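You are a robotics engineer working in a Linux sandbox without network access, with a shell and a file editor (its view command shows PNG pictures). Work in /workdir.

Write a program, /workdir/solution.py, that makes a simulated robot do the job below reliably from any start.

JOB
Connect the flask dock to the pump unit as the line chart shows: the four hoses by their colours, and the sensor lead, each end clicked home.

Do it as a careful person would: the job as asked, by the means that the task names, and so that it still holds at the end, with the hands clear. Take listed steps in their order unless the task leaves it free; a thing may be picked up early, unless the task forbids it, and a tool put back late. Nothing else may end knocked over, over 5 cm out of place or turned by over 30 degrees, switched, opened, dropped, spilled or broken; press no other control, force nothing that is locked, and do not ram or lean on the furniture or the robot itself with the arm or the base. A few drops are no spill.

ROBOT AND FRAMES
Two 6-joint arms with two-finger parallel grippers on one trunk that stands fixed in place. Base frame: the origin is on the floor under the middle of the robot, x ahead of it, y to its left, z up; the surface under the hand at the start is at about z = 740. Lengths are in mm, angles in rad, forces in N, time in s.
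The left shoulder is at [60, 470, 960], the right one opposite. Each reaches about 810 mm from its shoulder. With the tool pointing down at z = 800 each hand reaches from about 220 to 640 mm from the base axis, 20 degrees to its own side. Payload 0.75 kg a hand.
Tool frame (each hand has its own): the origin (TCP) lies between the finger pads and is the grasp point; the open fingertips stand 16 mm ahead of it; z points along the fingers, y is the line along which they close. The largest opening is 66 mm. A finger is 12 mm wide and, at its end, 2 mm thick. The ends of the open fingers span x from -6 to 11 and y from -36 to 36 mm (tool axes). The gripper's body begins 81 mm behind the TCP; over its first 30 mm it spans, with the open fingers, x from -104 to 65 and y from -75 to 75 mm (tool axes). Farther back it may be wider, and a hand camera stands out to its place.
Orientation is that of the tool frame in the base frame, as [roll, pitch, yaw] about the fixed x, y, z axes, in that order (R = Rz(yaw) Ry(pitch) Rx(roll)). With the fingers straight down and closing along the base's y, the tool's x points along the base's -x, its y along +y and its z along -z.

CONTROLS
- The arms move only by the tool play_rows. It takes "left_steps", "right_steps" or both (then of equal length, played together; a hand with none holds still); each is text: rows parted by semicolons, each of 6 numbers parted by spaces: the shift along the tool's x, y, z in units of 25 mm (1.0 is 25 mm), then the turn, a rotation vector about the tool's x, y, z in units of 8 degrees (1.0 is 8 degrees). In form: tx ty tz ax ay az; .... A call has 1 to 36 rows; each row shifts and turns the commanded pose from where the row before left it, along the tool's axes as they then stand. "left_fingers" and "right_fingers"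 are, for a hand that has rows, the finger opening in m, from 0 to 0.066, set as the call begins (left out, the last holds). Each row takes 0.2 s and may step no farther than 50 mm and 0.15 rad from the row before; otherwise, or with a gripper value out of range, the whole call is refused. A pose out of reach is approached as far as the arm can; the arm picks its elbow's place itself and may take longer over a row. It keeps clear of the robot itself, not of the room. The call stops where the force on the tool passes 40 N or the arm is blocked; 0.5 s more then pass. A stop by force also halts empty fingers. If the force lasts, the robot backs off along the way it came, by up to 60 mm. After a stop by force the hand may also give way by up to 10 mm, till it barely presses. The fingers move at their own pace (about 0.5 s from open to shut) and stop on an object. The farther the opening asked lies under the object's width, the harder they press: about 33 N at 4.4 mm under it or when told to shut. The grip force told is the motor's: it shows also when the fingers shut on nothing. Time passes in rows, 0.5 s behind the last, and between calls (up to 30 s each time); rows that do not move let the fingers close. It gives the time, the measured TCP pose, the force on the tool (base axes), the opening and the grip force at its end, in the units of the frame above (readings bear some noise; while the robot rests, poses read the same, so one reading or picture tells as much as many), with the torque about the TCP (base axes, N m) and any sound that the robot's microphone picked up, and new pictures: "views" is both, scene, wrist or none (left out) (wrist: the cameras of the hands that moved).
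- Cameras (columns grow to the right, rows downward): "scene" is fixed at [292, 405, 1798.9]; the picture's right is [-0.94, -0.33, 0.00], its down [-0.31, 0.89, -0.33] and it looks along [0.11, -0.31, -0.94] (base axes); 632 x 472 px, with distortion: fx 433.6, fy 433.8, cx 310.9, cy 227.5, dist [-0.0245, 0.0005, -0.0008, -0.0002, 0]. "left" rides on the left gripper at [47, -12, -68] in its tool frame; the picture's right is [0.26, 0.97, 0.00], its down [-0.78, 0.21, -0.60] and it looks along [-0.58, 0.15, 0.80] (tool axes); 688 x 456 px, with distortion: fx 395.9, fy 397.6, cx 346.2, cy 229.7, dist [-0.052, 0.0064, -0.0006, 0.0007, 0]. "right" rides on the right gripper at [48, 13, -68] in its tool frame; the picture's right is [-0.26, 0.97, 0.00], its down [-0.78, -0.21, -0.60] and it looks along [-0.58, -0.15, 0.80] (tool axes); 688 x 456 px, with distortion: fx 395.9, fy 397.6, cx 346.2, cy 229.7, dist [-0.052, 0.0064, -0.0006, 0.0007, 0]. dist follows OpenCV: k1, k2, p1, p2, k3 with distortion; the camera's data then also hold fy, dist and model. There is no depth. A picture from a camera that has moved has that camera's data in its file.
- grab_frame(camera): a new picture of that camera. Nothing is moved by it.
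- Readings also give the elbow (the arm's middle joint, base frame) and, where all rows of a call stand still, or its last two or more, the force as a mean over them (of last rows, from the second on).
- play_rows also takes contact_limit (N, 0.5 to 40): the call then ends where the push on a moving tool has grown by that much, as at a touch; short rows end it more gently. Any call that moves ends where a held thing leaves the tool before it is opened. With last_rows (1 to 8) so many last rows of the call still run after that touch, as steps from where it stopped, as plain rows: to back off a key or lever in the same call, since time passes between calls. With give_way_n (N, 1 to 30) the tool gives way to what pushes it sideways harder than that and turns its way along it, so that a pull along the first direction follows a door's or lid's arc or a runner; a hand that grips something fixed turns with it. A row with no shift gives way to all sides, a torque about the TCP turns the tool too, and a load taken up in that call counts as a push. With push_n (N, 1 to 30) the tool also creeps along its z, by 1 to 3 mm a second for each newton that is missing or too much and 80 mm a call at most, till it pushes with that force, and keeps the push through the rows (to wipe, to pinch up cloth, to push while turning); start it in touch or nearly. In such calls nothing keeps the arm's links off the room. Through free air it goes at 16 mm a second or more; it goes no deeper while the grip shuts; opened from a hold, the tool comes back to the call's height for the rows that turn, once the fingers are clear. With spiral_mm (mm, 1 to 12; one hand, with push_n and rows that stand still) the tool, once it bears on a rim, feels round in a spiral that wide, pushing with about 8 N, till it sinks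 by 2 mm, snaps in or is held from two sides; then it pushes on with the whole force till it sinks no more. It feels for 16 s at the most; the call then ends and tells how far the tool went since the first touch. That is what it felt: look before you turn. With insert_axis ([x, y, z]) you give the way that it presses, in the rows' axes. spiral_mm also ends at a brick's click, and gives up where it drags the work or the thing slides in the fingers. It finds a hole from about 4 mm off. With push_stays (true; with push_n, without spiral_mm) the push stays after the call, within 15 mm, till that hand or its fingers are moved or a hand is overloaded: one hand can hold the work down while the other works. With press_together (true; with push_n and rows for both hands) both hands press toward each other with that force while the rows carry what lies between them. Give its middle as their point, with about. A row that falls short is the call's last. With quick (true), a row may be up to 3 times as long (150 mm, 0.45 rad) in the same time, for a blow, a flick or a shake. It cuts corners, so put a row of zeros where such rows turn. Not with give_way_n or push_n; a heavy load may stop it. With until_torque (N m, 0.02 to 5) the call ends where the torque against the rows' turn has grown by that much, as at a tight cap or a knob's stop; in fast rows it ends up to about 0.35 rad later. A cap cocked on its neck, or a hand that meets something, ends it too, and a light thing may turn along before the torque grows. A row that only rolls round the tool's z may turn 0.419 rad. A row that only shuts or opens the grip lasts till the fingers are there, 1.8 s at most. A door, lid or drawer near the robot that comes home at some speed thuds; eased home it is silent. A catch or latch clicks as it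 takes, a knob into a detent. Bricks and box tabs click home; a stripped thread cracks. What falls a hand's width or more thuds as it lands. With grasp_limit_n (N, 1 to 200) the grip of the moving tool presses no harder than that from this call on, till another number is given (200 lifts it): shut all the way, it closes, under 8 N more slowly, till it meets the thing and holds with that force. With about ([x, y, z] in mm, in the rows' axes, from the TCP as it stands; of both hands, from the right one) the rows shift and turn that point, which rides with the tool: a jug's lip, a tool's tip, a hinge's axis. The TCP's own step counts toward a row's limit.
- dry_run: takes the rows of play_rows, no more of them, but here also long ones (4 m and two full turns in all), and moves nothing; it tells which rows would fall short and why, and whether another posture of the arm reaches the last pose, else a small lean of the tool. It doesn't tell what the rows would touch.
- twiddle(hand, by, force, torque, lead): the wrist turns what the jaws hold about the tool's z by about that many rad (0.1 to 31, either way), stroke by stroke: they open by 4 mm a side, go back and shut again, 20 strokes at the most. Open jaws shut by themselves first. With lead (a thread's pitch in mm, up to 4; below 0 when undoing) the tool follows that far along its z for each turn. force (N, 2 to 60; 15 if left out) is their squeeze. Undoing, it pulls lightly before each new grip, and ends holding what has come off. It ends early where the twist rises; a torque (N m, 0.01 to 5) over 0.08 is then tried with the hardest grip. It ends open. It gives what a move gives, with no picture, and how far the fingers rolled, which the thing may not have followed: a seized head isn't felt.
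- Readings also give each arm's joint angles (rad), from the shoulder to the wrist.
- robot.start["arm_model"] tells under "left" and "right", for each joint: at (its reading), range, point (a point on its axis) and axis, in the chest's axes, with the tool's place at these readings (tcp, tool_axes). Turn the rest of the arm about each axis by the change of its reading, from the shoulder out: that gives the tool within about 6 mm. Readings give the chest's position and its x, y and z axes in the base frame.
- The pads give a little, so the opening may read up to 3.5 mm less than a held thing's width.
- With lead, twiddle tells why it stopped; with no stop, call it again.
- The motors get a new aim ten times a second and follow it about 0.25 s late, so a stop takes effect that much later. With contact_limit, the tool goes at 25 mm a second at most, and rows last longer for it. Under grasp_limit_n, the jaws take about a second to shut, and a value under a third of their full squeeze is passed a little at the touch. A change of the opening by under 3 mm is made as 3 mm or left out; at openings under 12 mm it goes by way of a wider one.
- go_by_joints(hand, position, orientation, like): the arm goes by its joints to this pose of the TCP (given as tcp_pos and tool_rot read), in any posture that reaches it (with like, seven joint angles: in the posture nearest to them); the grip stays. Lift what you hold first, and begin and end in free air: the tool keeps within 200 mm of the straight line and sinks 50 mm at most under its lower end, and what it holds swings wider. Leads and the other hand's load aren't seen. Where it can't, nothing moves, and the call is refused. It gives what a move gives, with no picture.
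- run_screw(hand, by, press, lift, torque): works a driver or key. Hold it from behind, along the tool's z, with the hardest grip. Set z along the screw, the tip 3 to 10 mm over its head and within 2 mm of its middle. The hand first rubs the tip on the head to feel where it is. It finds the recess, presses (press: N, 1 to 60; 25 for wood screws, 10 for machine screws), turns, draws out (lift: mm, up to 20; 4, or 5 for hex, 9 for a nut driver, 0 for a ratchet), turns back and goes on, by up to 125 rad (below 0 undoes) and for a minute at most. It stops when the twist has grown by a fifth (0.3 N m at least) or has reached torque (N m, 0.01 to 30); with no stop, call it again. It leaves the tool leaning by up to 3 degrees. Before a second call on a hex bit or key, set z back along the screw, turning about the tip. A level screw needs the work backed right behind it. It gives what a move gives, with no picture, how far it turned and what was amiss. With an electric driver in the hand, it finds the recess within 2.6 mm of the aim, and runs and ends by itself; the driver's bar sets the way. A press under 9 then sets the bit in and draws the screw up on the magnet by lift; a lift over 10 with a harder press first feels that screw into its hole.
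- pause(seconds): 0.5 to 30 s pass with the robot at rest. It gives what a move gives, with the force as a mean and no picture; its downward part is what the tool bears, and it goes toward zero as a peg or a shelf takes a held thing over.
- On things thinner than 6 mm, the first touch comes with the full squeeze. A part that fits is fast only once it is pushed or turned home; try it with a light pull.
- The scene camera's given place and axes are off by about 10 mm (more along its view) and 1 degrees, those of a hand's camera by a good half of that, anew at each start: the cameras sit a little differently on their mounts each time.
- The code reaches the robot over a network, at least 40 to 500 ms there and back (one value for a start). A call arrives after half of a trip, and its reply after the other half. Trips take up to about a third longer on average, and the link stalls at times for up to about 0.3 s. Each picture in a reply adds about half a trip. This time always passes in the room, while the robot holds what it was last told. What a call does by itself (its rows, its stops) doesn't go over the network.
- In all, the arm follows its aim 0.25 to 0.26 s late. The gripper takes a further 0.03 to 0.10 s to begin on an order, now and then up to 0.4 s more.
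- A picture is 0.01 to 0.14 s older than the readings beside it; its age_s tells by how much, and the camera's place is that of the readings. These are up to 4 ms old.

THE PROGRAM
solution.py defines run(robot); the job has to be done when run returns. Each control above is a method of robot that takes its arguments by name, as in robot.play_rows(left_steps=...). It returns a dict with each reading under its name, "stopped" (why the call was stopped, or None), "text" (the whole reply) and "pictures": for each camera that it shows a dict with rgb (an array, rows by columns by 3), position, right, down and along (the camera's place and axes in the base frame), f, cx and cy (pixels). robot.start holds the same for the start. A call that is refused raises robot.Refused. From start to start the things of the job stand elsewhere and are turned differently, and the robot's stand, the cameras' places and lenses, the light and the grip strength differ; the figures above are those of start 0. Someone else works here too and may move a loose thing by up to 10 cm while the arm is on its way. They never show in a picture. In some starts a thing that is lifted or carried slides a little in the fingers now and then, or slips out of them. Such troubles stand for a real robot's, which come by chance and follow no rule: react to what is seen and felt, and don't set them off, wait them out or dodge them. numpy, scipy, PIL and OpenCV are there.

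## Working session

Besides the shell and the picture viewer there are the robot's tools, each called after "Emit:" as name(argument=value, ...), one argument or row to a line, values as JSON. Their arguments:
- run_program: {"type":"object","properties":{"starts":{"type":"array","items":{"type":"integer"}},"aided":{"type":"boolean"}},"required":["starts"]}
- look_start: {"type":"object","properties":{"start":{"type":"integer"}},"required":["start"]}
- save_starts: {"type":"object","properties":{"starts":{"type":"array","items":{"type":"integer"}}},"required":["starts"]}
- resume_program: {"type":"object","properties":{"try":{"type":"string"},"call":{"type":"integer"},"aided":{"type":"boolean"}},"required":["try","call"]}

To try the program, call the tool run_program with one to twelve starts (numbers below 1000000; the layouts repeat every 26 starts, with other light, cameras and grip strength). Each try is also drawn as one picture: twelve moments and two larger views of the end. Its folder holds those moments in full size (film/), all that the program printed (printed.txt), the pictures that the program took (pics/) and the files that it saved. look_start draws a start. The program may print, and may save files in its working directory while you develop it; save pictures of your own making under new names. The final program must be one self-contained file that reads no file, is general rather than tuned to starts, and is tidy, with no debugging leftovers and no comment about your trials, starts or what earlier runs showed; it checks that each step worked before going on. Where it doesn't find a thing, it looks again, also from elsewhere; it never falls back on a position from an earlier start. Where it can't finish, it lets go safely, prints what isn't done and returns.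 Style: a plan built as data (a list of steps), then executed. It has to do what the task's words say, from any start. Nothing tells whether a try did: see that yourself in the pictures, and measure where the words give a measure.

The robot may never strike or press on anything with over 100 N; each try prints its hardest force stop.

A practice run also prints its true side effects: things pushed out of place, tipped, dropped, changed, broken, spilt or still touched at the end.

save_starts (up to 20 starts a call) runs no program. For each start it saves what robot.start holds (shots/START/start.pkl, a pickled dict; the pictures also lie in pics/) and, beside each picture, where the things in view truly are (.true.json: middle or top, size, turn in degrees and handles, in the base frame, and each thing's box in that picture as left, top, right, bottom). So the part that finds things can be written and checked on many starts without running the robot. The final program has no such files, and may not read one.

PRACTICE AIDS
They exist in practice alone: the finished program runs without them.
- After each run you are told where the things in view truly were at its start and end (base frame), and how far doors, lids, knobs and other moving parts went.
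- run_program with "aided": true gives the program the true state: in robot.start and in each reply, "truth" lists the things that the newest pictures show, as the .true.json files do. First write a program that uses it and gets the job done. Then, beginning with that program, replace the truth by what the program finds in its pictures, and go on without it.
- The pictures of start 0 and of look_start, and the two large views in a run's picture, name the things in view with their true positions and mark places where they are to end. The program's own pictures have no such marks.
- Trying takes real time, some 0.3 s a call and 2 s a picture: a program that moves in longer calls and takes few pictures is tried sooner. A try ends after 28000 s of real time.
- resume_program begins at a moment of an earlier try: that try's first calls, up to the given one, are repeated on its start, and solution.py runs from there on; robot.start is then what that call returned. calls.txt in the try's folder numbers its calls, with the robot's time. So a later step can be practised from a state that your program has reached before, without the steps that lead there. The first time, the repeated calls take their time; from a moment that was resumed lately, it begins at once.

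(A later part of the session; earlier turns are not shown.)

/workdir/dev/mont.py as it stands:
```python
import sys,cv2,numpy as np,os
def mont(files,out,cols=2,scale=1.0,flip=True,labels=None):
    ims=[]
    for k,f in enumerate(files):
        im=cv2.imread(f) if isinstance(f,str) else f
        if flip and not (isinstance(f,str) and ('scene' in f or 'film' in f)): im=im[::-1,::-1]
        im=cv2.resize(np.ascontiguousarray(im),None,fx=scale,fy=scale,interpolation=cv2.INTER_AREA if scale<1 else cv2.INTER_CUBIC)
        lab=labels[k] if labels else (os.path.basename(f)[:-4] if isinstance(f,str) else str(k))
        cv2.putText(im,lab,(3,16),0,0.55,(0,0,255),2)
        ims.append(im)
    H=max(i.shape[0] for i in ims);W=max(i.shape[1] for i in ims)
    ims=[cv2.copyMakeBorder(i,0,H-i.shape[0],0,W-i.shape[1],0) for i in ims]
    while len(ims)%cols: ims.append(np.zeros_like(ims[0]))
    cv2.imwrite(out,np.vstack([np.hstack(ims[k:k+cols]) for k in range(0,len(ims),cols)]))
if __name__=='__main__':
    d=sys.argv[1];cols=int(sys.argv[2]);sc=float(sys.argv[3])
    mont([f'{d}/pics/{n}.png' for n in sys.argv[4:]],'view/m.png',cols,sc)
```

```bash
cd /workdir && ./sv 039; ./st 039_start31337; ls runs/039_start31337
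```

```text
039_start155563 -1.9:496 -2.2:499 -2.4:499 -2.1:499 -2.1:499 -2.:499 -2.2:499 -2.1:499 -2.1:499  att 12 high 0 snaps 9
039_start173 -1.7:496 -1.9:499 -2.1:499 -3.1:498 -2.3:499 -1.9:499 -2.:499 -2.1:499 -1.9:499  att 13 high 0 snaps 9
039_start266677 -1.3:496 -1.8:499 -2.:499 -2.2:499 -2.5:499 -2.3:499 -2.3:499 -2.4:499 -2.4:499  att 14 high 2 snaps 9
162 pick/set_fingers l t321 [292.1 355. 757. ] F [ 2 -3 3] op 18.1 stopped in row 1 (left hand): the force on the tool passed its limit at 40 N (the r
039_start31337  att 15 high 0 snaps 3
039_start377783 -1.6:496 -2.:499 -1.9:499 -1.9:499 -2.2:499 -2.1:499 -1.7:499 -2.4:499 -2.:499  att 23 high 0 snaps 9
518 pick/set_fingers l t1089 [412.9 423.9 768.1] F [ 1 0 -1] op 20.6 stopped in row 1 (left hand): the force on the tool passed its limit at 47 N (the
039_start488899 -1.6:496 -2.3:499 -2.3:499 -2.1:499 -2.1:499 -2.1:499 -2.:499 -1.9:499 -2.2:499  att 17 high 2 snaps 9
039_start500011 -1.4:496 -2.1:499 -2.2:499 -2.:499 -2.8:498 -1.9:499 -2.1:499 -1.9:499 -2.2:499  att 12 high 0 snaps 9
039_start611113 -2.2:496 -1.9:499 -1.9:499 -2.1:499 -2.2:499 -2.2:499 -2.1:499 -2.2:499 -1.9:499  att 13 high 1 snaps 9
039_start722230 -1.3:496 -2.1:499 -1.8:499 -1.7:499 -2.9:499 -2.2:499 -2.3:499 -2.3:499 -2.1:499  att 14 high 2 snaps 9
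039_start833351 -2.:546 -2.1:549 -1.8:549 -1.5:549 -2.4:549 -2.4:549 -2.2:549 -1.9:549 -2.7:549  att 10 high 0 snaps 9
039_start944459 -2.1:496 -2.1:499 -2.1:499 -2.3:499 -2.4:499 -2.2:499 -2.2:499 -2.3:499 -2.:499  att 13 high 1 snaps 9
039_start999983 -1.4:496 -2.1:499 -2.3:499 -2.1:499 -2.3:499 -2.1:499 -2.:499 -2.:499 -2.2:499  att 18 high 0 snaps 9
blue FILTER @79 l roll -14 lean -156 [470 344 748] 85 NOROLL lay at [405 330 748] 75 roll 0
blue FILTER @154 r roll 0 lean -156 [ 411 -239 750] -98 NOROLL lay at [333 -89 748] -90 roll 0
black SENSOR @231 r roll 0 lean -168 [ 309 -172 748] -126 NOROLL lay at [ 303 -264 747 ] -60 roll 0
blue FILTER @309 l roll 0 lean 24 [ 328 -103 746] -95 p12 p18 ! p23 p16
blue TAP3 @360 l roll 0 lean 24 [500 621 748] 21 NOROLL TROUBLE there is no room to lay the end down
blue TAP3 @407
blue TAP3 @456 l roll 0 lean 12 [362 627 746] 49 NOROLL TROUBLE there is no room to lay the end down
blue TAP3 @503
red HOUSE @539 l roll -7 lean 24 [418 246 748] 92 p12 p18 ! p23 p16
blue TAP3 @595 TROUBLE neither the end nor its hose can be taken
blue TAP3 @631 l roll 0 lean 12 [337 573 746] 60 NOROLL TROUBLE there is no room to lay the end down
blue TAP3 @664 l roll 7 lean 24 [331 577 747 ] 60 NOROLL TROUBLE there is no room to lay the end down
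blue TAP3 @710
red TAP1 @766 r roll 0 lean 24 [ 352 -241 750] -83 S p12 p18 ! p23 p16
blue TAP3 @833 TROUBLE neither the end nor its hose can be taken
calls.txt
film
film.png
log.pkl
out.txt
pics
printed.txt
solution.py
states.pkl
```

View /workdir/runs/039_start31337/film.png

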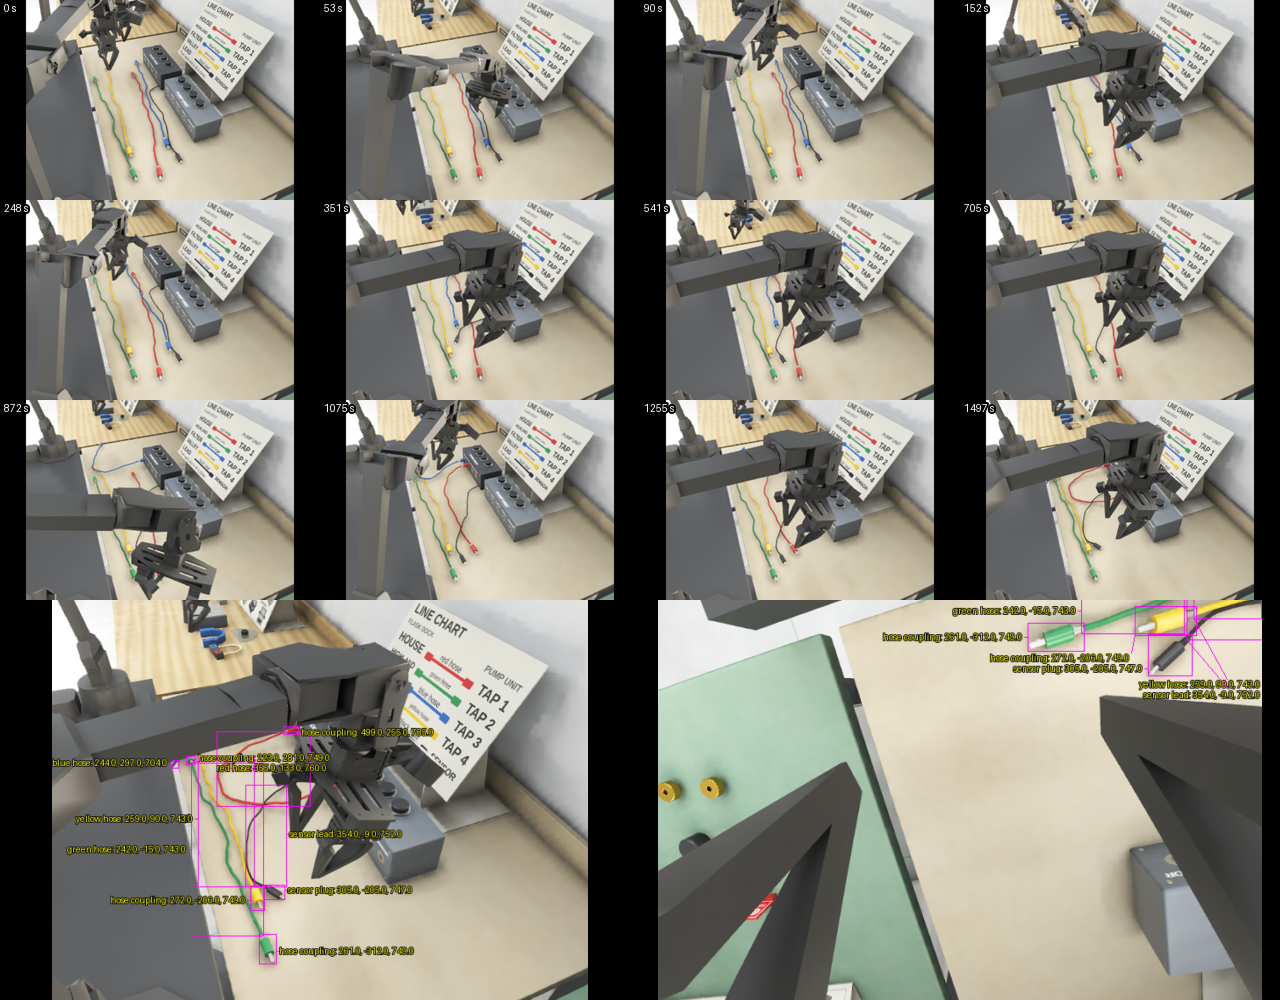

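```bash
cd /workdir && head -150 runs/039_start31337/out.txt | cut -c1-190
```

```text
1 prepare/reset_aim l t1 [ 376.6  183.  1005. ] F [0 0 2] op 65.9  
2 prepare/reset_aim r t2 [ 263.9 -119.4 1079.6] F [0 0 1] op 65.9  
3 travel/press r t5 [ 298.2 -401.  1048.9] F [0 0 2] op 65.9  
4 travel/press l t7 [318.5   0.9 926.3] F [-5  8 -2] op 65.9  
5 PIC l look_from/look
6 travel/press l t9 [322.4 124.5 925.1] F [ 3 -4  0] op 65.9  
7 PIC l look_from/look
8 travel/press l t11 [320.1 250.2 924.7] F [ 4 -5 -1] op 65.9  
9 PIC l look_from/look
10 travel/press l t13 [320.  376.1 924.8] F [ 5 -2 -1] op 65.9  
11 PIC l look_from/look
12 travel/press l t15 [319.6 498.8 924.3] F [-3 -1  0] op 65.9  
13 PIC l look_from/look
   calibrated left [ 1.3 -3.   6.5] hits 1.00
14 travel/press l t20 [394.3 158.  875.3] F [-4  5 -1] op 65.9  
15 PIC l look_from/look
16 travel/press l t22 [376.1 220.5 876.5] F [ 4 -4 -1] op 65.9  
17 PIC l look_from/look
18 travel/press l t26 [414.6 314.1 874.5] F [-4  2  0] op 65.9  
19 PIC l look_from/look
20 travel/press l t29 [ 298.7  399.7 1047.5] F [ 0  0 -3] op 65.9  
21 travel/press r t33 [319.7  -1.4 925.7] F [-5 -9 -2] op 65.9  
22 PIC r look_from/look
23 travel/press r t35 [ 319.6 -122.   924.3] F [4 6 1] op 65.9  
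24 PIC r look_from/look
25 travel/press r t37 [ 320.1 -249.7  925.9] F [4 4 0] op 65.9  
26 PIC r look_from/look
27 travel/press r t39 [ 319.8 -374.7  925.6] F [ 4  2 -1] op 65.9  
28 PIC r look_from/look
29 travel/press r t42 [ 321.  -500.1  923.9] F [-4  0 -1] op 65.9  
30 PIC r look_from/look
   calibrated right [ 4.8  5.5 -7.8] hits 0.98
31 travel/press r t47 [406.8 -34.  875.7] F [-5 -8 -2] op 65.9  
32 PIC r look_from/look
33 travel/press r t49 [390.6 -96.  876.1] F [ 4  6 -2] op 65.9  
34 PIC r look_from/look
35 travel/press r t53 [ 427.5 -190.4  874.8] F [-5 -4 -1] op 65.9  
36 PIC r look_from/look
37 travel/press r t56 [ 300.8 -400.2 1050. ] F [ 0  1 -4] op 65.9  
   arm fits [154, 682, 548]
38 travel/press l t61 [ 306.8   74.8 1036. ] F [-6  7 -3] op 65.9  
39 PIC l look_from/look
   ends green ([221, 278, 745], 93)
   ends yellow ([300, 370, 746], 87)
   ends red ([417, 244, 748], 93)
40 travel/press l t64 [ 306.   234.9 1037.9] F [ 5 -4  2] op 65.9  
41 PIC l look_from/look
   ends green ([221, 277, 744], 93)
   ends yellow ([300, 368, 748], 86)
   ends red ([416, 243, 748], 94)
42 travel/press l t66 [ 303.6  396.8 1038.7] F [ 5 -1  0] op 65.9  
43 PIC l look_from/look
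   ends yellow ([301, 368, 748], 87)
44 travel/press l t69 [ 298.4  557.  1039.4] F [-4 -3 -2] op 65.9  
45 PIC l look_from/look
   ends yellow ([302, 368, 748], 87)
46 travel/press l t72 [ 303.8  406.4 1049.7] F [-3  1 -2] op 65.9  
47 travel/press r t75 [ 303.1  -66.9 1033.5] F [-6 -8 -4] op 65.9  
48 PIC r look_from/look
   ends green ([251, -316, 749], -86)
   ends yellow ([262, -221, 751], -92)
   ends blue ([403, -235, 749], -96)
49 travel/press r t77 [ 307.  -227.7 1032.8] F [4 4 1] op 65.9  
50 PIC r look_from/look
   ends green ([250, -311, 749], -87)
   ends yellow ([262, -218, 752], -92)
   ends red ([332, -337, 747], -102)
   ends blue ([402, -233, 747], -96)
   ends black ([416, -308, 747], -88)
51 travel/press r t80 [ 304.3 -392.1 1034.2] F [4 2 1] op 65.9  
52 PIC r look_from/look
   ends green ([250, -306, 748], -87)
   ends yellow ([263, -214, 751], -94)
   ends red ([333, -332, 744], -102)
   ends black ([416, -305, 748], -89)
53 travel/press r t83 [ 305.  -231.2 1036.3] F [-5 -3 -2] op 65.9  
54 PIC r look_from/look
   ends green ([250, -310, 749], -87)
   ends yellow ([261, -217, 751], -93)
   ends red ([332, -337, 747], -101)
   ends blue ([402, -233, 747], -97)
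   ends black ([416, -307, 747], -88)
55 travel/press r t86 [ 306.  -392.9 1036.6] F [4 1 0] op 65.9  
56 PIC r look_from/look
   ends green ([250, -306, 748], -87)
   ends yellow ([262, -214, 751], -94)
   ends red ([332, -332, 745], -102)
   ends black ([416, -305, 748], -89)
57 travel/press r t90 [ 302.5  -65.6 1034.5] F [-5 -8 -3] op 65.9  
58 PIC r look_from/look
   ends green ([251, -316, 748], -86)
   ends yellow ([263, -221, 751], -92)
   ends blue ([403, -235, 750], -96)
59 travel/press r t94 [ 305.6 -402.1 1046. ] F [5 2 1] op 65.9  
60 travel/press l t97 [ 307.9   75.3 1036.8] F [-4  8 -3] op 65.9  
61 PIC l look_from/look
   ends green ([221, 278, 746], 93)
   ends yellow ([300, 369, 748], 87)
   ends red ([417, 244, 748], 93)
62 travel/press l t100 [ 307.9  233.8 1036.4] F [ 5 -4  2] op 65.9  
63 PIC l look_from/look
   ends green ([221, 277, 745], 93)
   ends yellow ([300, 368, 747], 87)
   ends red ([417, 243, 747], 93)
64 travel/press l t103 [ 303.5  396.4 1040.8] F [ 5 -3  1] op 65.9  
65 PIC l look_from/look
   ends yellow ([300, 367, 748], 87)
66 travel/press l t106 [ 298.3  556.5 1040.4] F [-4 -1  0] op 65.9  
67 PIC l look_from/look
   ends yellow ([302, 367, 747], 87)
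68 travel/press l t108 [ 301.5  407.4 1048.8] F [-5  2 -2] op 65.9  
69 travel/press r t110 [ 285.4 -299.1  977.9] F [0 0 2] op 65.9  
70 PIC r look_from/look
   ends green ([252, -308, 747], -87)
   ends yellow ([264, -216, 751], -94)
   ends red ([334, -335, 746], -102)
   ends blue ([404, -232, 747], -96)
   ends black ([417, -307, 747], -88)
71 travel/press r t113 [283.1 -27.  974.1] F [-5 -8 -2] op 65.9  
72 PIC r look_from/look
   ends green ([252, -316, 748], -86)
   ends yellow ([264, -221, 750], -93)
   ends red ([335, -342, 747], -102)
73 travel/press r t118 [ 284.1 -523.2  978. ] F [5 0 2] op 65.9  
74 PIC r look_from/look
   ends red ([338, -333, 748], -102)
   ends blue ([409, -231, 749], -97)
   ends black ([421, -307, 748], -89)
75 travel/press r t122 [ 305.6 -403.7 1044.8] F [-4 -1 -2] op 65.9  
76 travel/press l t125 [288.7  33.3 977.1] F [-4  8 -3] op 65.9  
77 PIC l look_from/look
   ends green ([221, 279, 745], 92)
78 travel/press l t129 [283.9 305.2 977.6] F [ 4 -3  1] op 65.9  
79 PIC l look_from/look
   ends green ([222, 276, 743], 93)
   ends yellow ([300, 369, 746], 87)
   ends red ([418, 243, 745], 92)
   ends blue ([469, 351, 746], 83)
STEP blue dock FILTER
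   checkpoint 79
80 dry l every row is in reach
   grasp left roll -14 at [ 2.2  0.  14.7] lean -156.0 yaw -0.0 corner -6.6 -2.1
81 pick/press l t135 [451.7 398.7 820.5] F [1 0 2] op 25.1  
82 PIC l pick/look
   hover [470.  344.5 748.5] 85 pitch -0 support 0.93 TRUE [471, 357, 748] tilt 90
83 settle/press l t138 [461.9 351.  780.3] F [-4  1  3] op 25.1  
84 PIC l pick/look
   hover [469.8 345.8 749.3] 85 pitch 0 support 0.98 TRUE [471, 357, 748] tilt 90
85 settle/press l t140 [463.7 352.7 770.6] F [-3  0  2] op 25.1  
86 settle/press l t142 [463.2 353.8 768.3] F [ 1 -1  1] op 25.1  
```

```bash
cd /workdir && cat src/b.py
```

```text
# ---------------------------------------------------------------------------- seeing

def finger(opening, side):
    """Corners of one finger in the tool frame, by level from the tip back:
    front inner, back inner, back outer and front outer."""
    corners = np.array([
        [[-3.0, 0.0, 19.3], [6.8, 0.0, 19.3], [6.8, 2.2, 19.3], [-3.0, 2.2, 19.3]],
        [[-18.9, 4.4, -25], [15.8, 4.4, -25], [15.8, 21.3, -25], [-18.9, 21.3, -25]],
        [[-26.0, 6.4, -45], [20.0, 6.4, -45], [20.0, 28.0, -40], [-26.0, 28.0, -40]],
    ])
    return (corners + [0, opening / 2, 0]) * [1, side, 1]


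def sample(image, pixels):
    return map_coordinates(image, [pixels[..., 1], pixels[..., 0]], order=1, mode="constant")


class View:
    """A picture of a hand's camera, freed of distortion and colour cast, with the pose it was taken from."""

    def __init__(self, hand, picture):
        self.hand, self.joints, self.opening = hand, hand.joints, hand.opening
        self.lens = np.array([[picture["f"], 0, picture["cx"]], [0, picture["fy"], picture["cy"]], [0, 0, 1]])
        self.rgb = np.float32(cv2.undistort(picture["rgb"], self.lens, np.array(picture["dist"])) * hand.gains)

    @property
    def tool(self):
        return self.hand.tool_at(self.joints)

    @property
    def camera(self):
        return self.tool @ self.hand.mount

    def project(self, points):
        seen = place(inverse(self.camera), points) @ self.lens.T
        return seen[..., :2] / np.maximum(seen[..., 2:], 1)

    def hull(self, points):
        return cv2.convexHull(np.round(self.project(points.reshape(-1, 3))).astype(np.int32))

    def unhidden(self, solids=(), fingers=True):
        """1 where the picture shows neither a finger nor one of these solids."""
        mask = np.ones(self.rgb.shape[:2], np.float32)
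        solids = list(solids)
        for side in (1, -1) if fingers else ():
            corners = place(self.tool, finger(self.opening, side))
            solids += [corners[:2], corners[1:]]
        for solid in solids:
            cv2.fillConvexPoly(mask, self.hull(solid), 0)
        return cv2.erode(mask, np.ones((5, 5), np.uint8), borderValue=0)

    def field(self, colour):
        """An image that is about 1 higher on things of this colour than beside them."""
        smooth = cv2.GaussianBlur(self.rgb, (0, 0), 0.8)
        if colour == "brass":
            return 1.5 * np.log(np.maximum(1.5 * smooth[..., 0] - 0.7 * smooth[..., 2], 0) + 15)
        red, green, blue = cv2.split(np.log(smooth + 12))
        if colour == "black":
            bright = np.maximum(np.maximum(red, green), blue)
            return np.float32(np.percentile(bright, 80)) - bright
        excess, least, full = {
            "red": (red - np.maximum(green, blue), 0.22, 0.62),
            "green": (green - np.maximum(red, blue), 0.04, 0.34),
            "blue": (blue - np.maximum(red, green), 0.1, 0.33),
            "yellow": (np.minimum(red, green) - blue, 0.32, 0.66),
        }[colour]
        return np.clip((excess - least) / (full - least), 0, 1)

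    def white_balance(self):
        """The gains that give the table in this picture its true colour."""
        pixels = self.project(grid(np.arange(250, 480, 5), self.camera[1, 3] + span(200, 5), [TABLE_Z]))
        pixels = pixels[sample(self.unhidden(), pixels) > 0.99]
        return np.divide(TABLE_COLOUR, [np.median(sample(channel, pixels)) for channel in cv2.split(self.rgb)])

    def clear_of_others(self, colour):
        """1 where the picture shows no hose of another colour."""
        others = np.max([self.field(other) for other in HOSE_COLOURS if other != colour], axis=0)
        return cv2.erode(np.float32(others < 0.6), np.ones((5, 5), np.uint8))

    def shade(self, colour):
        """An image that is 1 on things of this colour and 0 on the table."""
        return np.clip(2.5 * self.field(colour) - 0.9, 0, 1) if colour == "black" else self.field(colour)


def along(corners, spacing=1.5):
    """Points and directions along a polyline."""
    corners = np.asarray(corners, float)
    legs = np.diff(corners, axis=0)
    lengths = norm(legs, axis=1)
    marks = np.r_[0, np.cumsum(lengths)]
    steps = np.arange(spacing / 2, marks[-1], spacing)
    leg = np.searchsorted(marks, steps) - 1
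    directions = legs[leg] / lengths[leg, None]
    return np.c_[corners[leg] + directions * (steps - marks[leg])[:, None], directions]


def loop(corners, spacing=1.5):
    return along(np.vstack([corners, corners[:1]]), spacing)


# An outline is a list of points with directions, in its thing's frame. Seen from the
# camera it runs clockwise round the side on which the field is high.

def finger_outline(opening):
    parts = []
    for side in (1, -1):
        tip, upper, _ = finger(opening, side)
        for edge in ([upper[0], tip[0], tip[1]], [tip[2], upper[2]]):
            parts.append(along(edge[::side]))
    return np.vstack(parts)


def face_outline(unit):
    outer, inner = RING_RADII
    parts = [along([[0, unit.left - 8, FACE_FOOT], [0, unit.right + 8, FACE_FOOT]], 3)]
    for y in unit.sockets.values():
        parts += [loop(circle(RING_X, outer, 64) + [0, y, 0]), loop(circle(RING_X, inner, 64)[::-1] + [0, y, 0])]
    return np.vstack(parts)


def end_outline(view, frame, shape):
    """The outline of an end's sleeve, and of its tail or its pin, whichever faces the camera."""
    def silhouette(*rims):
        points = np.vstack([circle(x, radius, 48) for x, radius in rims])
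        pixels = view.project(place(frame, points)).astype(np.float32)
        return loop(points[cv2.convexHull(pixels, returnPoints=False).ravel()], 1), cv2.convexHull(pixels)

    def depth(outline, hull):
        pixels = view.project(place(frame, outline[:, :3]))
        return np.array([cv2.pointPolygonTest(hull, tuple(pixel), True) for pixel in pixels])

    sleeve, sleeve_hull = silhouette(*[(side * (shape.front - cut), shape.radius - 1 + cut)
                                       for side in (1, -1) for cut in (0, 1)])
    from_behind = place(inverse(frame), view.camera[:3, 3])[0] < 0
    if from_behind:
        stub, stub_hull = silhouette((-shape.front, shape.tail[0]), (shape.back, shape.tail[1]))
    else:
        stub, stub_hull = silhouette((shape.front, shape.pin), (shape.tip, shape.pin))
    sleeve = sleeve[depth(sleeve, stub_hull) < -1]
    # The glossy flanks mirror what lies beside them, so they look narrower and count for less.
    flank = np.abs(sleeve[:, 3]) > 0.8
    parts = [sleeve[~flank], sleeve[flank][::3] * [1, 0.96, 0.96, 1, 1, 1]]
    if shape is not PLUG:
        parts.append(stub[depth(stub, sleeve_hull) > 2] * [1, 1, 1, -1, -1, -1])
    elif from_behind:
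        parts.append(stub[(depth(stub, sleeve_hull) < -1) & (np.abs(stub[:, 3]) > 0.8)][::2])
    return np.vstack(parts)


def trace(view, frame, outline):
    """The outline's pixels and their outward normals."""
    pixels = view.project(place(frame, outline[:, :3]))
    tangents = view.project(place(frame, outline[:, :3] + 0.1 * outline[:, 3:])) - pixels
    return pixels, tangents[:, ::-1] * [1, -1] / (norm(tangents, axis=1, keepdims=True) + 1e-9)


def best_offset(view, field, mask, frame, outline, offsets):
    """The frame moved by that one of the offsets at which the outline has most contrast."""
    _, normals = trace(view, frame, outline)
    pixels = view.project(place(frame, outline[:, :3] + offsets[:, None]))
    smooth = cv2.GaussianBlur(field, (0, 0), 1.2)
    contrast = sample(smooth, pixels - 3 * normals) - sample(smooth, pixels + 3 * normals)
    seen = np.minimum(sample(mask, pixels - 3 * normals), sample(mask, pixels + 3 * normals))
    return frame @ pose(offsets[(np.clip(contrast, -0.6, 0.6) * seen).sum(1).argmax()])


def find_edges(view, field, pixels, normals, reach):
    """How far along each normal the field drops, and how sharply."""
    steps = np.arange(-reach - 3, reach + 3.1, 0.5)
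    lines = pixels[:, None] + steps[:, None] * normals[:, None]
    values = sample(field, lines)
    drops = (values[:, :-8] - values[:, 8:])[:, 2:-2]
    best = (drops * np.exp(-0.5 * (steps[6:-6] / reach) ** 2)).argmax(1)
    colours = np.stack([sample(view.rgb[..., channel], lines) for channel in range(3)], -1)
    slopes = norm(colours[:, 2:] - colours[:, :-2], axis=-1) ** 2
    rows, window = np.arange(len(pixels)), best[:, None] + 5 + np.arange(-4, 5)
    weights = slopes[rows[:, None], window] + 1e-6
    return (weights * steps[1:-1][window]).sum(1) / weights.sum(1), drops[rows, best]


def fit(view, field, mask, outline, guess, leeway, prior=None):
    """Fit a thing's pose to the edges in a picture, starting from the guess.

    leeway tells how far it may lie from the prior, in mm and degrees about its own axes.
    Returns the pose and, for each point of the outline that is in sight, whether it sits on an edge."""
    prior = guess if prior is None else prior
    scale = np.r_[leeway[:3], np.radians(leeway[3:])]
    state = between(prior, guess) / scale

    def frame_at(values):
        return prior @ pose(*(values * scale).reshape(2, 3))

    for reach in (7, 5, 3, 2, 2):
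        pixels, normals = trace(view, frame_at(state), outline)
        seen = sample(mask, pixels) > 0.99
        gaps, drops = find_edges(view, field, pixels, normals, reach)
        slopes = np.stack([((trace(view, frame_at(state + 0.01 * axis), outline)[0] - pixels) * normals).sum(1)
                           for axis in np.eye(6)], 1) / 0.01
        step, misfit = np.zeros(6), gaps
        for _ in range(5):
            weights = seen * np.clip(drops / 0.4 - 0.25, 0, 1) / (1 + (2.5 * misfit / reach) ** 2) ** 2
            step = np.linalg.solve(slopes.T * weights @ slopes + np.eye(6), slopes.T * weights @ gaps - state)
            misfit = gaps - slopes @ step
        state = state + step
    return frame_at(state), ((np.abs(misfit) < 1.5) & (drops > 0.2))[seen]


def calibrate(hand, views):
    """Find where the camera truly sits on the hand, from the outline of the open fingers.
    In the brightest of several views, each pixel shows either a finger or the table."""
    view = copy(views[0])
    view.rgb = np.max([each.rgb for each in views], axis=0)
    warmth = view.field("brass")
    field = np.clip(np.percentile(warmth, 75) - warmth - 0.15, 0, 0.6)
    mask, outline = view.unhidden(fingers=False), finger_outline(view.opening)
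    offsets = grid(span(20, 1.5), span(20, 1.5), span(33, 3)) @ hand.mount[:3, :3].T
    guess = best_offset(view, field, mask, view.tool, outline, offsets)
    tool, hits = fit(view, field, mask, outline, guess, [10, 10, 10, 0.5, 0.5, 0.5])
    say('   calibrated', hand.name, between(view.tool, tool)[:3], 'hits %.2f' % hits.mean())  # DEV
    if hits.mean() > 0.85:
        hand.mount = inverse(tool) @ view.camera
    return hits.mean() > 0.85


def peaks(scores, least, spacing):
    """Indices of the local maxima that reach this score, the best first."""
    found = np.argwhere((scores >= least) & (scores == maximum_filter(scores, spacing)))
    return sorted(map(tuple, found), key=lambda index: -scores[index])


def find_rings(view):
    """The places of the brass rings that the picture shows."""
    field, mask, eye = view.field("brass"), view.unhidden(), view.camera[:3, 3]
    radii = np.hypot(*np.mgrid[-16:17, -16:17])
    ring = cv2.GaussianBlur(np.float32((radii < RING_RADII[0]) & (radii > RING_RADII[1])), (0, 0), 1)
    rings = []
    for x in eye[0] + np.arange(140, 380, 12):
        wall = grid([x], eye[1] + span(300, 1), SOCKET_Z + span(30, 1)).reshape(601, 61, 3)
        pixels = view.project(wall)
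        scores = cv2.matchTemplate(sample(field, pixels), ring, cv2.TM_CCOEFF_NORMED)
        scores *= cv2.erode(sample(mask, pixels), np.ones((21, 21)))[16:-16, 16:-16]
        for row, column in peaks(scores, 0.6, 15):
            ray = wall[row + 16, column + 16] - eye
            rings.append(eye + ray * (SOCKET_Z - eye[2]) / ray[2])
    return rings


def rows_of_rings(rings):
    """Merge the sightings of each ring and part the rings into rows, from left to right."""
    if not rings:
        return []
    rings = np.array(sorted(rings, key=lambda ring: -ring[1]))
    rings = rings[np.abs(rings[:, 0] - np.median(rings[:, 0])) < 30]
    groups = np.split(rings, np.flatnonzero(np.diff(rings[:, 1]) < -20) + 1)
    rings = np.array([np.median(group, axis=0) for group in groups])
    return np.split(rings, np.flatnonzero(np.diff(rings[:, 1]) < -130) + 1)


def fit_end(view, colour, guess, leeway, mask, offsets=None):
    """An end's pose near the guess, and the share of its outline that bears it out; hidden parts count half."""
    field, shape, frame = view.field(colour), shape_of(colour), guess
    mask = mask * view.clear_of_others(colour)
    if offsets is not None:
        frame = best_offset(view, field, mask, frame, end_outline(view, frame, shape), offsets)
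    for _ in range(2):
        outline = end_outline(view, frame, shape)
        frame, hits = fit(view, field, mask, outline, frame, leeway, guess)
    return frame, 2 * hits.sum() / (len(outline) + len(hits))


def sits_home(socket, end, shape):
    """Whether an end, as fitted to a picture, is as deep in its socket as a clicked one looks."""
    return between(socket, end)[0] > -shape.front - (2.6 if shape is PLUG else 3.8)


def lies_reversed(view, colour, end, mask):
    """Whether the hose is seen to leave the end at what was taken for its tip. Hidden parts count half."""
    shade, mask, signs = view.shade(colour), mask * view.clear_of_others(colour), []
    for turn in (0, 180):
        rays = [end @ spin(z=turn) @ shift(x=-24) @ spin(z=bend) for bend in span(32, 4)]
        pixels = view.project([place(ray, grid(-np.arange(3, 30, 3), [0], [-2])) for ray in rays])
        signs.append((0.5 + sample(mask, pixels) * (sample(shade, pixels) - 0.5)).mean(1).max())
    return signs[1] > signs[0] + 0.15


def lead_lies_beside(view, end):
    """Whether something as dark as the lead runs close along a lying coupling's tail."""
    darkness = view.field("black") * view.clear_of_others("black") * view.unhidden()
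    strip = grid(np.arange(-30, -15, 2), 9 + span(2, 0.5), [2 - COUPLING.radius]).reshape(8, -1, 3)
    pixels = view.project(place(end, [strip, strip * [1, -1, 1]]))
    return np.median(sample(darkness, pixels).max(2), axis=1).max() > 1.25


def mean_at(view, image, frames, probes):
    """For each frame, the image's mean at these points of it."""
    return sample(image, view.project(probes @ frames[:, :3, :3].transpose(0, 2, 1) + frames[:, None, :3, 3])).mean(1)


def find_stretches(view, colour, mask):
    """Frames along the hose of this colour, where it lies straight and has room for a finger on either side."""
    own = view.shade(colour) * view.clear_of_others(colour) * mask
    taken = np.max([view.shade(each) for each in (*HOSE_COLOURS, "black")] + [1 - mask], axis=0)
    table = grid(np.arange(160, 680, 2), view.camera[1, 3] + span(400, 2), [TABLE_Z + 3])
    trials = np.array([spin(z=turn) for turn in range(0, 180, 10)])
    stretches = []
    for point in table[sample(own, view.project(table)) > 0.9][::2]:
        frames = pose(point) @ trials
        merits = (mean_at(view, own, frames, grid(span(15, 3), [0], [0]))
                  - 2 * mean_at(view, taken, frames, grid(span(12, 4), [-16, -12, -8, 8, 12, 16], [0])))
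        if merits.max() > 0.8:
            stretches.append(frames[merits.argmax()] @ shift(z=shape_of(colour).radius - 3))
    return stretches


def find_ends(view, colour, mask):
    """The ends of this colour that lie on the table, the clearest first."""
    shape, eye = shape_of(colour), view.camera[:3, 3]
    shade = view.shade(colour)
    table = grid(np.arange(160, 680, 2), eye[1] + span(400, 2), [TABLE_Z + shape.radius]).reshape(260, 401, 3)
    plan = sample(shade * mask, view.project(table))
    blobs = cv2.GaussianBlur(plan, (0, 0), 2.5) - cv2.GaussianBlur(plan, (0, 0), 8)

    inner, outer = shape.radius - 2.5, shape.radius + 4.5
    probes = [(1.0, grid(span(10, 5), [-inner, 0, inner], [0])),
              (0.5, grid([-28, -31, -34], [0], [-1])),
              (-0.7, grid([-22, -17, -8, 0, 8, 17, 22], [-outer, outer], [0])),
              (-0.5, grid([23, 27, 31], [-3, 0, 3], [0]))]
    trials = np.array([pose((x, y, 0), (0, 0, turn))
                       for x, y, turn in grid(span(6, 2), span(6, 2), np.radians(np.arange(0, 360, 10)))])
    ends = []
    for index in peaks(blobs, 0.5 if shape is PLUG else 0.35, 13)[:12]:
        frames = pose(table[index]) @ trials
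        merits = sum(weight * mean_at(view, shade, frames, points) for weight, points in probes)
        if merits.max() > 0.7:
            frame, support = fit_end(view, colour, frames[merits.argmax()], [5, 5, 4, 0.01, 3, 8], mask)
            if support > 0.55:
                ends.append((merits.max() + support, frame @ spin(z=180 * lies_reversed(view, colour, frame, mask))))
    return [frame for _, frame in sorted(ends, key=lambda end: -end[0])]
```

```bash
cd /workdir && sed -n 150,420p runs/039_start31337/out.txt | grep -v -e 'ends green' -e 'ends yellow' -e 'ends red' -e ' PIC ' | cut -c1-170
```

```text
86 settle/press l t142 [463.2 353.8 768.3] F [ 1 -1  1] op 25.1  
87 reach_down/press l t144 [464.3 352.4 760.2] F [-4  1  3] op 25.1  
88 reach_down/press l t146 [465.1 351.5 760.3] F [-8  2  7] op 25.3  
89 pick/set_fingers l t147 [466.  351.4 760.2] F [-5  0  5] op 15.3  
90 press l t148 [456.4 352.7 786.7] F [ 6 -1 -4] op 15.3  
   grip at [ 3.   0.1 16.8] lean -157.9 yaw 0.3 corner -6.5 -0.1 support 0.83
   insertion roll None
92 dry l every row is in reach
   lay at [405.2 330.6 748.5] 75 roll 0
93 lay/press l t152 [405.1 338.2 770.9] F [1 1 2] op 15.3  
94 lay/press l t154 [405.6 339.2 762.2] F [-5  0  2] op 15.3  
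95 lay/set_fingers l t156 [406.4 339.4 761.5] F [-5  1  1] op 25.2  
96 lay/press l t158 [404.8 339.6 829.3] F [ 0  0 -4] op 25.2  
97 travel/press l t163 [ 303.3  397.6 1036.9] F [ 0 -1 -4] op 65.9  
99 travel/press l t166 [ 305.9  235.5 1037.7] F [-4  3 -3] op 65.9  
101 travel/press l t169 [ 298.8  557.3 1041.3] F [-4 -2 -1] op 65.9  
103 travel/press l t174 [ 306.3   74.7 1033.5] F [-5  8 -4] op 65.9  
105 travel/press l t178 [ 303.5  405.8 1051. ] F [ 5 -1  1] op 65.9  
106 travel/press r t181 [ 302.6  -68.4 1035.2] F [-5 -7 -4] op 65.9  
   ends blue ([406, -251, 748], -98)
108 travel/press r t184 [ 306.8 -227.2 1034.1] F [5 5 1] op 65.9  
   ends blue ([404, -247, 747], -97)
   ends black ([416, -307, 747], -88)
110 travel/press r t187 [ 308.1 -391.5 1036.5] F [6 2 1] op 65.9  
112 travel/press r t188 [ 305.3 -403.5 1044.9] F [ 1  1 -3] op 65.9  
113 travel/press l t191 [286.4 306.4 979.1] F [1 0 2] op 65.9  
115 travel/press l t194 [277.5 623.8 982.9] F [-4 -2 -1] op 65.9  
117 travel/press l t200 [290.1  33.2 975. ] F [-5  8 -2] op 65.9  
119 travel/press l t204 [ 305.2  405.7 1047.4] F [ 4 -2  2] op 65.9  
120 travel/press r t207 [282.3 -25.5 979.5] F [-5 -8 -4] op 65.9  
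122 travel/press r t211 [ 285.  -299.4  975.8] F [5 4 1] op 65.9  
   ends blue ([408, -247, 745], -98)
   ends black ([417, -307, 748], -88)
124 travel/press r t214 [ 284.6 -524.8  979.7] F [3 0 0] op 65.9  
   ends blue ([412, -245, 748], -99)
   ends black ([421, -307, 748], -89)
126 travel/press r t218 [ 304.5 -230.  1033. ] F [-4 -4 -2] op 65.9  
   ends blue ([405, -247, 746], -97)
   ends black ([416, -307, 748], -88)
128 travel/press r t220 [ 304.9 -392.4 1036.4] F [5 2 1] op 65.9  
   ends black ([416, -305, 747], -88)
130 travel/press r t224 [ 303.   -65.5 1036.6] F [-5 -8 -4] op 65.9  
   ends blue ([405, -250, 749], -98)
132 travel/press r t228 [ 305.  -403.3 1043.3] F [6 1 0] op 65.9  
133 travel/press l t232 [ 309.2   76.8 1034.1] F [-6  7 -4] op 65.9  
135 travel/press l t234 [ 306.5  235.9 1038. ] F [ 5 -3  0] op 65.9  
137 travel/press l t237 [ 299.6  395.8 1038.3] F [ 5 -2  0] op 65.9  
139 travel/press l t239 [ 298.   558.3 1040.3] F [-4 -1 -1] op 65.9  
141 travel/press l t242 [ 301.2  406.1 1050.3] F [-4  1 -2] op 65.9  
142 travel/press r t244 [ 286.6 -300.1  977.8] F [1 1 3] op 65.9  
   ends blue ([407, -246, 745], -98)
   ends black ([417, -307, 747], -88)
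144 travel/press r t248 [283.3 -26.  975.6] F [-5 -8 -3] op 65.9  
146 travel/press r t252 [ 283.7 -522.7  977.9] F [5 1 1] op 65.9  
   ends blue ([412, -245, 747], -99)
   ends black ([421, -308, 748], -89)
148 travel/press r t256 [ 305.2 -403.9 1044.8] F [-5 -2 -2] op 65.9  
149 travel/press l t260 [288.5  33.5 975.6] F [-5  8 -3] op 65.9  
151 travel/press l t263 [286.7 304.5 978.5] F [ 4 -3  0] op 65.9  
153 travel/press l t267 [277.6 625.7 979.9] F [-4 -3 -1] op 65.9  
STEP blue dock FILTER
   checkpoint 154
155 dry r every row is in reach
   grasp right roll 0 at [ 1.2  0.  12.5] lean -156.0 yaw -0.0 corner -6.6 -4.5
156 travel/press l t270 [ 301.5  407.4 1049.3] F [-4  0 -4] op 65.9  
157 pick/press r t276 [ 405.9 -286.8  820.3] F [1 0 3] op 24.9  
   hover [ 411.8 -239.4  750.8] -98 pitch -1 support 1.00 TRUE [414, -249, 749] tilt 90
159 settle/press r t279 [ 411.  -244.2  781.3] F [-4 -3  3] op 24.9  
   hover [ 412.5 -239.3  750.3] -98 pitch -1 support 0.98 TRUE [414, -249, 749] tilt 90
161 settle/press r t281 [ 411.  -243.3  769.7] F [-3 -2  3] op 24.9  
162 reach_down/press r t283 [ 410.1 -243.1  758.8] F [-2 -1  3] op 24.9  
163 reach_down/press r t285 [ 411.4 -243.8  758.2] F [-2 -1  4] op 25.1  
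164 reach_down/press r t287 [ 411.9 -243.6  758.3] F [-6 -2  9] op 25.1  
165 pick/set_fingers r t288 [ 411.3 -243.2  758.2] F [-9 -2 12] op 15.5  
166 press r t289 [ 412.3 -243.6  787.3] F [ 4  3 -4] op 15.5  
   grip at [ 1.5  0.1 12.8] lean -156.4 yaw -0.1 corner -6.7 -4.2 support 0.76
   insertion roll None
168 dry r every row is in reach
   lay at [333.2 -89.1 748.5] -90 roll 0
169 lay/press r t295 [331.3 -91.4 769.5] F [0 1 2] op 15.4  
170 lay/press r t297 [335.  -91.7 762.2] F [-2 -2  2] op 15.4  
171 lay/set_fingers r t298 [335.4 -91.2 762.4] F [1 0 0] op 25.3  
172 lay/press r t300 [334.1 -92.7 827.5] F [ 0 -1 -4] op 25.3  
173 travel/press r t305 [ 303.2  -66.9 1034.7] F [-5 -8 -4] op 65.4  
   ends blue ([326, -101, 745], -94)
   ends black ([304, -178, 750], -125)
175 travel/press r t308 [ 304.3 -228.5 1033.8] F [6 4 2] op 65.4  
177 travel/press r t311 [ 306.7 -392.6 1035.2] F [5 3 1] op 65.4  
179 travel/press r t313 [ 305.5 -403.  1044.8] F [ 0  0 -4] op 65.4  
180 travel/press l t316 [ 309.6   75.5 1035.4] F [-1  0  0] op 65.9  
   ends black ([307, -175, 745], -125)
182 travel/press l t319 [ 307.9  236.2 1038. ] F [ 4 -4  2] op 65.9  
184 travel/press l t321 [ 302.7  397.  1038.5] F [ 5 -2  0] op 65.9  
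186 travel/press l t324 [ 299.9  557.7 1040.6] F [-4 -2 -1] op 65.9  
188 travel/press l t327 [ 300.3  407.5 1049.3] F [-5  2 -2] op 65.9  
189 travel/press r t330 [282.9 -26.3 977.9] F [-5 -9 -3] op 65.4  
   ends blue ([327, -101, 747], -96)
   ends black ([305, -178, 749], -126)
191 travel/press r t334 [ 285.  -300.2  975.5] F [5 3 0] op 65.4  
193 travel/press r t337 [ 286.4 -523.8  976.4] F [4 0 1] op 65.4  
195 travel/press r t340 [ 304.9 -403.2 1045.7] F [-4 -2 -3] op 65.4  
196 travel/press l t344 [286.8  33.7 977. ] F [-4  7 -2] op 65.9  
   ends black ([307, -175, 746], -127)
198 travel/press l t347 [285.8 304.6 979. ] F [ 5 -3  0] op 65.9  
200 travel/press l t351 [278.  626.8 981.7] F [-3 -3 -1] op 65.9  
202 travel/press l t354 [ 304.   406.9 1049.5] F [-4  2 -3] op 65.9  
203 travel/press r t358 [ 303.4  -67.3 1037.1] F [-6 -8 -4] op 65.4  
   ends blue ([326, -101, 746], -94)
   ends black ([304, -179, 750], -125)
205 travel/press r t360 [ 304.5 -228.5 1034.5] F [6 5 2] op 65.4  
207 travel/press r t363 [ 307.2 -390.5 1034.8] F [6 2 1] op 65.4  
209 travel/press r t365 [ 304.1 -402.9 1044.5] F [ 1  0 -4] op 65.4  
210 travel/press l t368 [ 307.5   77.1 1037.3] F [-5  6 -4] op 65.9  
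   ends black ([307, -175, 746], -125)
212 travel/press l t371 [ 306.2  234.6 1036.6] F [ 5 -5  1] op 65.9  
214 travel/press l t374 [ 303.2  396.  1037.9] F [ 5 -1  0] op 65.9  
216 travel/press l t376 [ 299.7  556.  1041.4] F [-4 -1 -2] op 65.9  
```

```bash
cd /workdir && cat dev/rp.py dev/v.py dev/ed.py; cat sc
```

```text
from off import *
import re
from collections import Counter
class Run:
    def __init__(s,run):
        s.run=run;s.L={l['n']:l for l in pickle.load(open(f'runs/{run}/log.pkl','rb'))};s.S=pickle.load(open(f'runs/{run}/states.pkl','rb'))
        s.lines=open(f'runs/{run}/out.txt').read().split('\n');s.seed=int(run.split('start')[1].split('_')[0])%26
    def job(s,n):
        k=max([k for k in s.S if k<=n] or [min(s.S)]);d=pickle.loads(s.S[k]);J=Job.__new__(Job);J.hands=[]
        for hd in d.pop('hands'):
            h=Hand.__new__(Hand);vars(h).update(hd);J.hands.append(h)
            if 'gains' not in hd:
                if not hasattr(s,'G'): st=dec(s.L[0]['r']);s.G={n:Hand(types.SimpleNamespace(start=st),n).gains for n in('left','right')}
                h.gains=s.G[h.name]
        vars(J).update(d);J.done=[Step(*x) for x in J.done];J.busy=None;J.begun={Step(*x) for x in d.get('begun',[])};J.attempts=Counter();J.fumbles=Counter();J.fresh=[];J.setbacks=Counter();return J
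    def view(s,n,J=None):
        J=J or s.job(n);l=s.L[n];name=l['kw']['camera'];h=J.hands[name=='right']
        m=max(k for k in s.L if k<n and s.L[k]['call'] in('play_rows','go_by_joints','start') and name+'_tcp_pos' in s.L[k]['r']);h.read(s.L[m]['r'])
        p=dict(l['r']['pictures'][name]);p['rgb']=cv2.imdecode(p['rgb'],1);h.refine(camera_pose(p)@inverse(h.told_mount));v=View(h,p);v.truth=things(l['r']);v.n=n;return v
    def pics(s,a=0,b=1e9,who=''): return [n for n,l in s.L.items() if l['call']=='grab_frame' and a<n<=b and who in '/'.join(l['who'])]
    def attempts(s):
        ks=sorted(s.S)+[1e9];st=[[x for x in PLAN if ' '.join(x)==l[5:]][0] for l in s.lines if l.startswith('STEP')]
        return list(zip(st,ks,ks[1:]))
    def true_socket(s,step):
        Y={'FILTER':212,'HOUSE':157,'VALLEY':102,'HIGHLAND':47,'TAP 1':-103,'TAP 2':-158,'TAP 3':-213,'TAP 4':-268,'SENSOR':-325.5}
        return np.array([ANC[s.seed][0],ANC[s.seed][1]+Y[step.socket],785.2])
def near(v,p):
    T=[t for t in v.truth if t['name'] in('hose coupling','sensor plug')]
    return min(T,key=lambda t:norm(np.array(t['centre'])-p)) if T else None
def quiet(): S.say=lambda *a:None
from rp import *
# v.py RUN n n n ... [cols scale]
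R=Run(sys.argv[1]);ns=[int(x) for x in sys.argv[2:]];P=R.pics()
ns=[min(P,key=lambda p:abs(p-n-.1)) for n in ns]
show([draw(R.view(n)) for n in ns],3 if len(ns)>4 else 2,.62 if len(ns)>4 else .9,[str(n) for n in ns])
def sub(f,a,b):
    f='/workdir/src/'+f+'.py';s=open(f).read(); assert s.count(a)==1,(f,a,s.count(a)); open(f,'w').write(s.replace(a,b))
def cut(f,a,b,new):
    f='/workdir/src/'+f+'.py';s=open(f).read(); i=s.index(a); j=s.index(b,i) if b else len(s); open(f,'w').write(s[:i]+new+s[j:])
#!/bin/sh
# sc RUN CHECKPOINT [pattern]: the log of one attempt
awk -v c="$2" '/checkpoint/{p=($2==c)} p' /workdir/runs/$1/out.txt | grep -vE "PIC|dry . every|survey/look|use/park|  ends" | grep -E "${3:-.}" | sed -E 's/stopped in row [0-9]+ \([a-z]+ hand\): //; s/; the commanded.*//; s/ +/ /g' | cut -c1-125
```

```bash
cd /workdir && python3 dev/v.py 039_start31337 43 79 98 114 && cat dev/off.py | head -60
```

```text
import sys,pickle,cv2,numpy as np,types,glob
sys.path.insert(0,'dev')
from mont import mont
np.set_printoptions(precision=1,suppress=True,linewidth=200)
import os
S=types.ModuleType('S');S.say=print;S._grip=lambda g:'at %s lean %.1f yaw %.1f'%(g[:3,3],np.degrees(np.arctan2(g[2,0],-g[0,0])),np.degrees(g[1,0]));S._truth=lambda *a:'';exec(compile(''.join(open(f).read() for f in sorted(glob.glob('src/[a-z].py'))),'main','exec'),S.__dict__)
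globals().update({k:v for k,v in S.__dict__.items() if not k.startswith('__')});_grip=S._grip
ANC={s:(560 if s in(0,25) else 510,{1:48,16:48,24:48,0:98,7:98,8:98,18:98,20:98,23:98,5:198,6:248}.get(s,148)) for s in range(26)}
def dec(r):
    for p in r.get('pictures',{}).values():
        if p['rgb'].ndim<3: p['rgb']=cv2.imdecode(p['rgb'],1)
    return r
def things(r):
    T=r.get('truth',[]);return T['things'] if isinstance(T,dict) else T
def loadrun(run):
    L=pickle.load(open(f'runs/{run}/log.pkl','rb'))
    rob=types.SimpleNamespace(start=dec(L[0]['r']))
    H={n:Hand(rob,n) for n in('left','right')};V={}
    for l in L[1:]:
        if l['call']=='dry_run':continue
        r=l['r']
        for h in H.values():
            if h.name+'_tcp_pos' in r: h.read(r)
        for n,p in dec(r)['pictures'].items():
            if n in H: H[n].refine(camera_pose(p)@inverse(H[n].told_mount));v=View(H[n],p);v.truth=things(r);v.n=l['n'];v.who=l['who'];V[l['n']]=v
    return L,H,V
def draw(v,items=(),mask=None,img=None,gamma=.75,sc=1):
    im=v.rgb[...,::-1] if img is None else np.dstack([img]*3)*255
    im=(255*(np.clip(im,0,255)/255)**gamma).astype(np.uint8)
    im=cv2.resize(im,None,fx=sc,fy=sc,interpolation=cv2.INTER_CUBIC)
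    if mask is not None:
        cs,_=cv2.findContours((mask>.5).astype(np.uint8),cv2.RETR_LIST,cv2.CHAIN_APPROX_NONE);cv2.drawContours(im,[((c+.5)*sc).astype(np.int32) for c in cs],-1,(255,0,255),1)
    for fr,ol in items:
        px,n=trace(v,fr,ol)
        for p,q in zip((px+.5)*sc-.5,n):
            if np.abs(p).max()<5000: cv2.line(im,tuple(np.round(p*16).astype(int)),tuple(np.round((p+q*2)*16).astype(int)),(255,255,0),1,cv2.LINE_AA,4)
    return np.ascontiguousarray(im[::-1,::-1])
def show(ims,cols,sc=1,labels=None): mont(ims,'view/m.png',cols,sc,flip=False,labels=labels)
RUNS=sorted(os.path.basename(p) for p in glob.glob('runs/018_*'))
```

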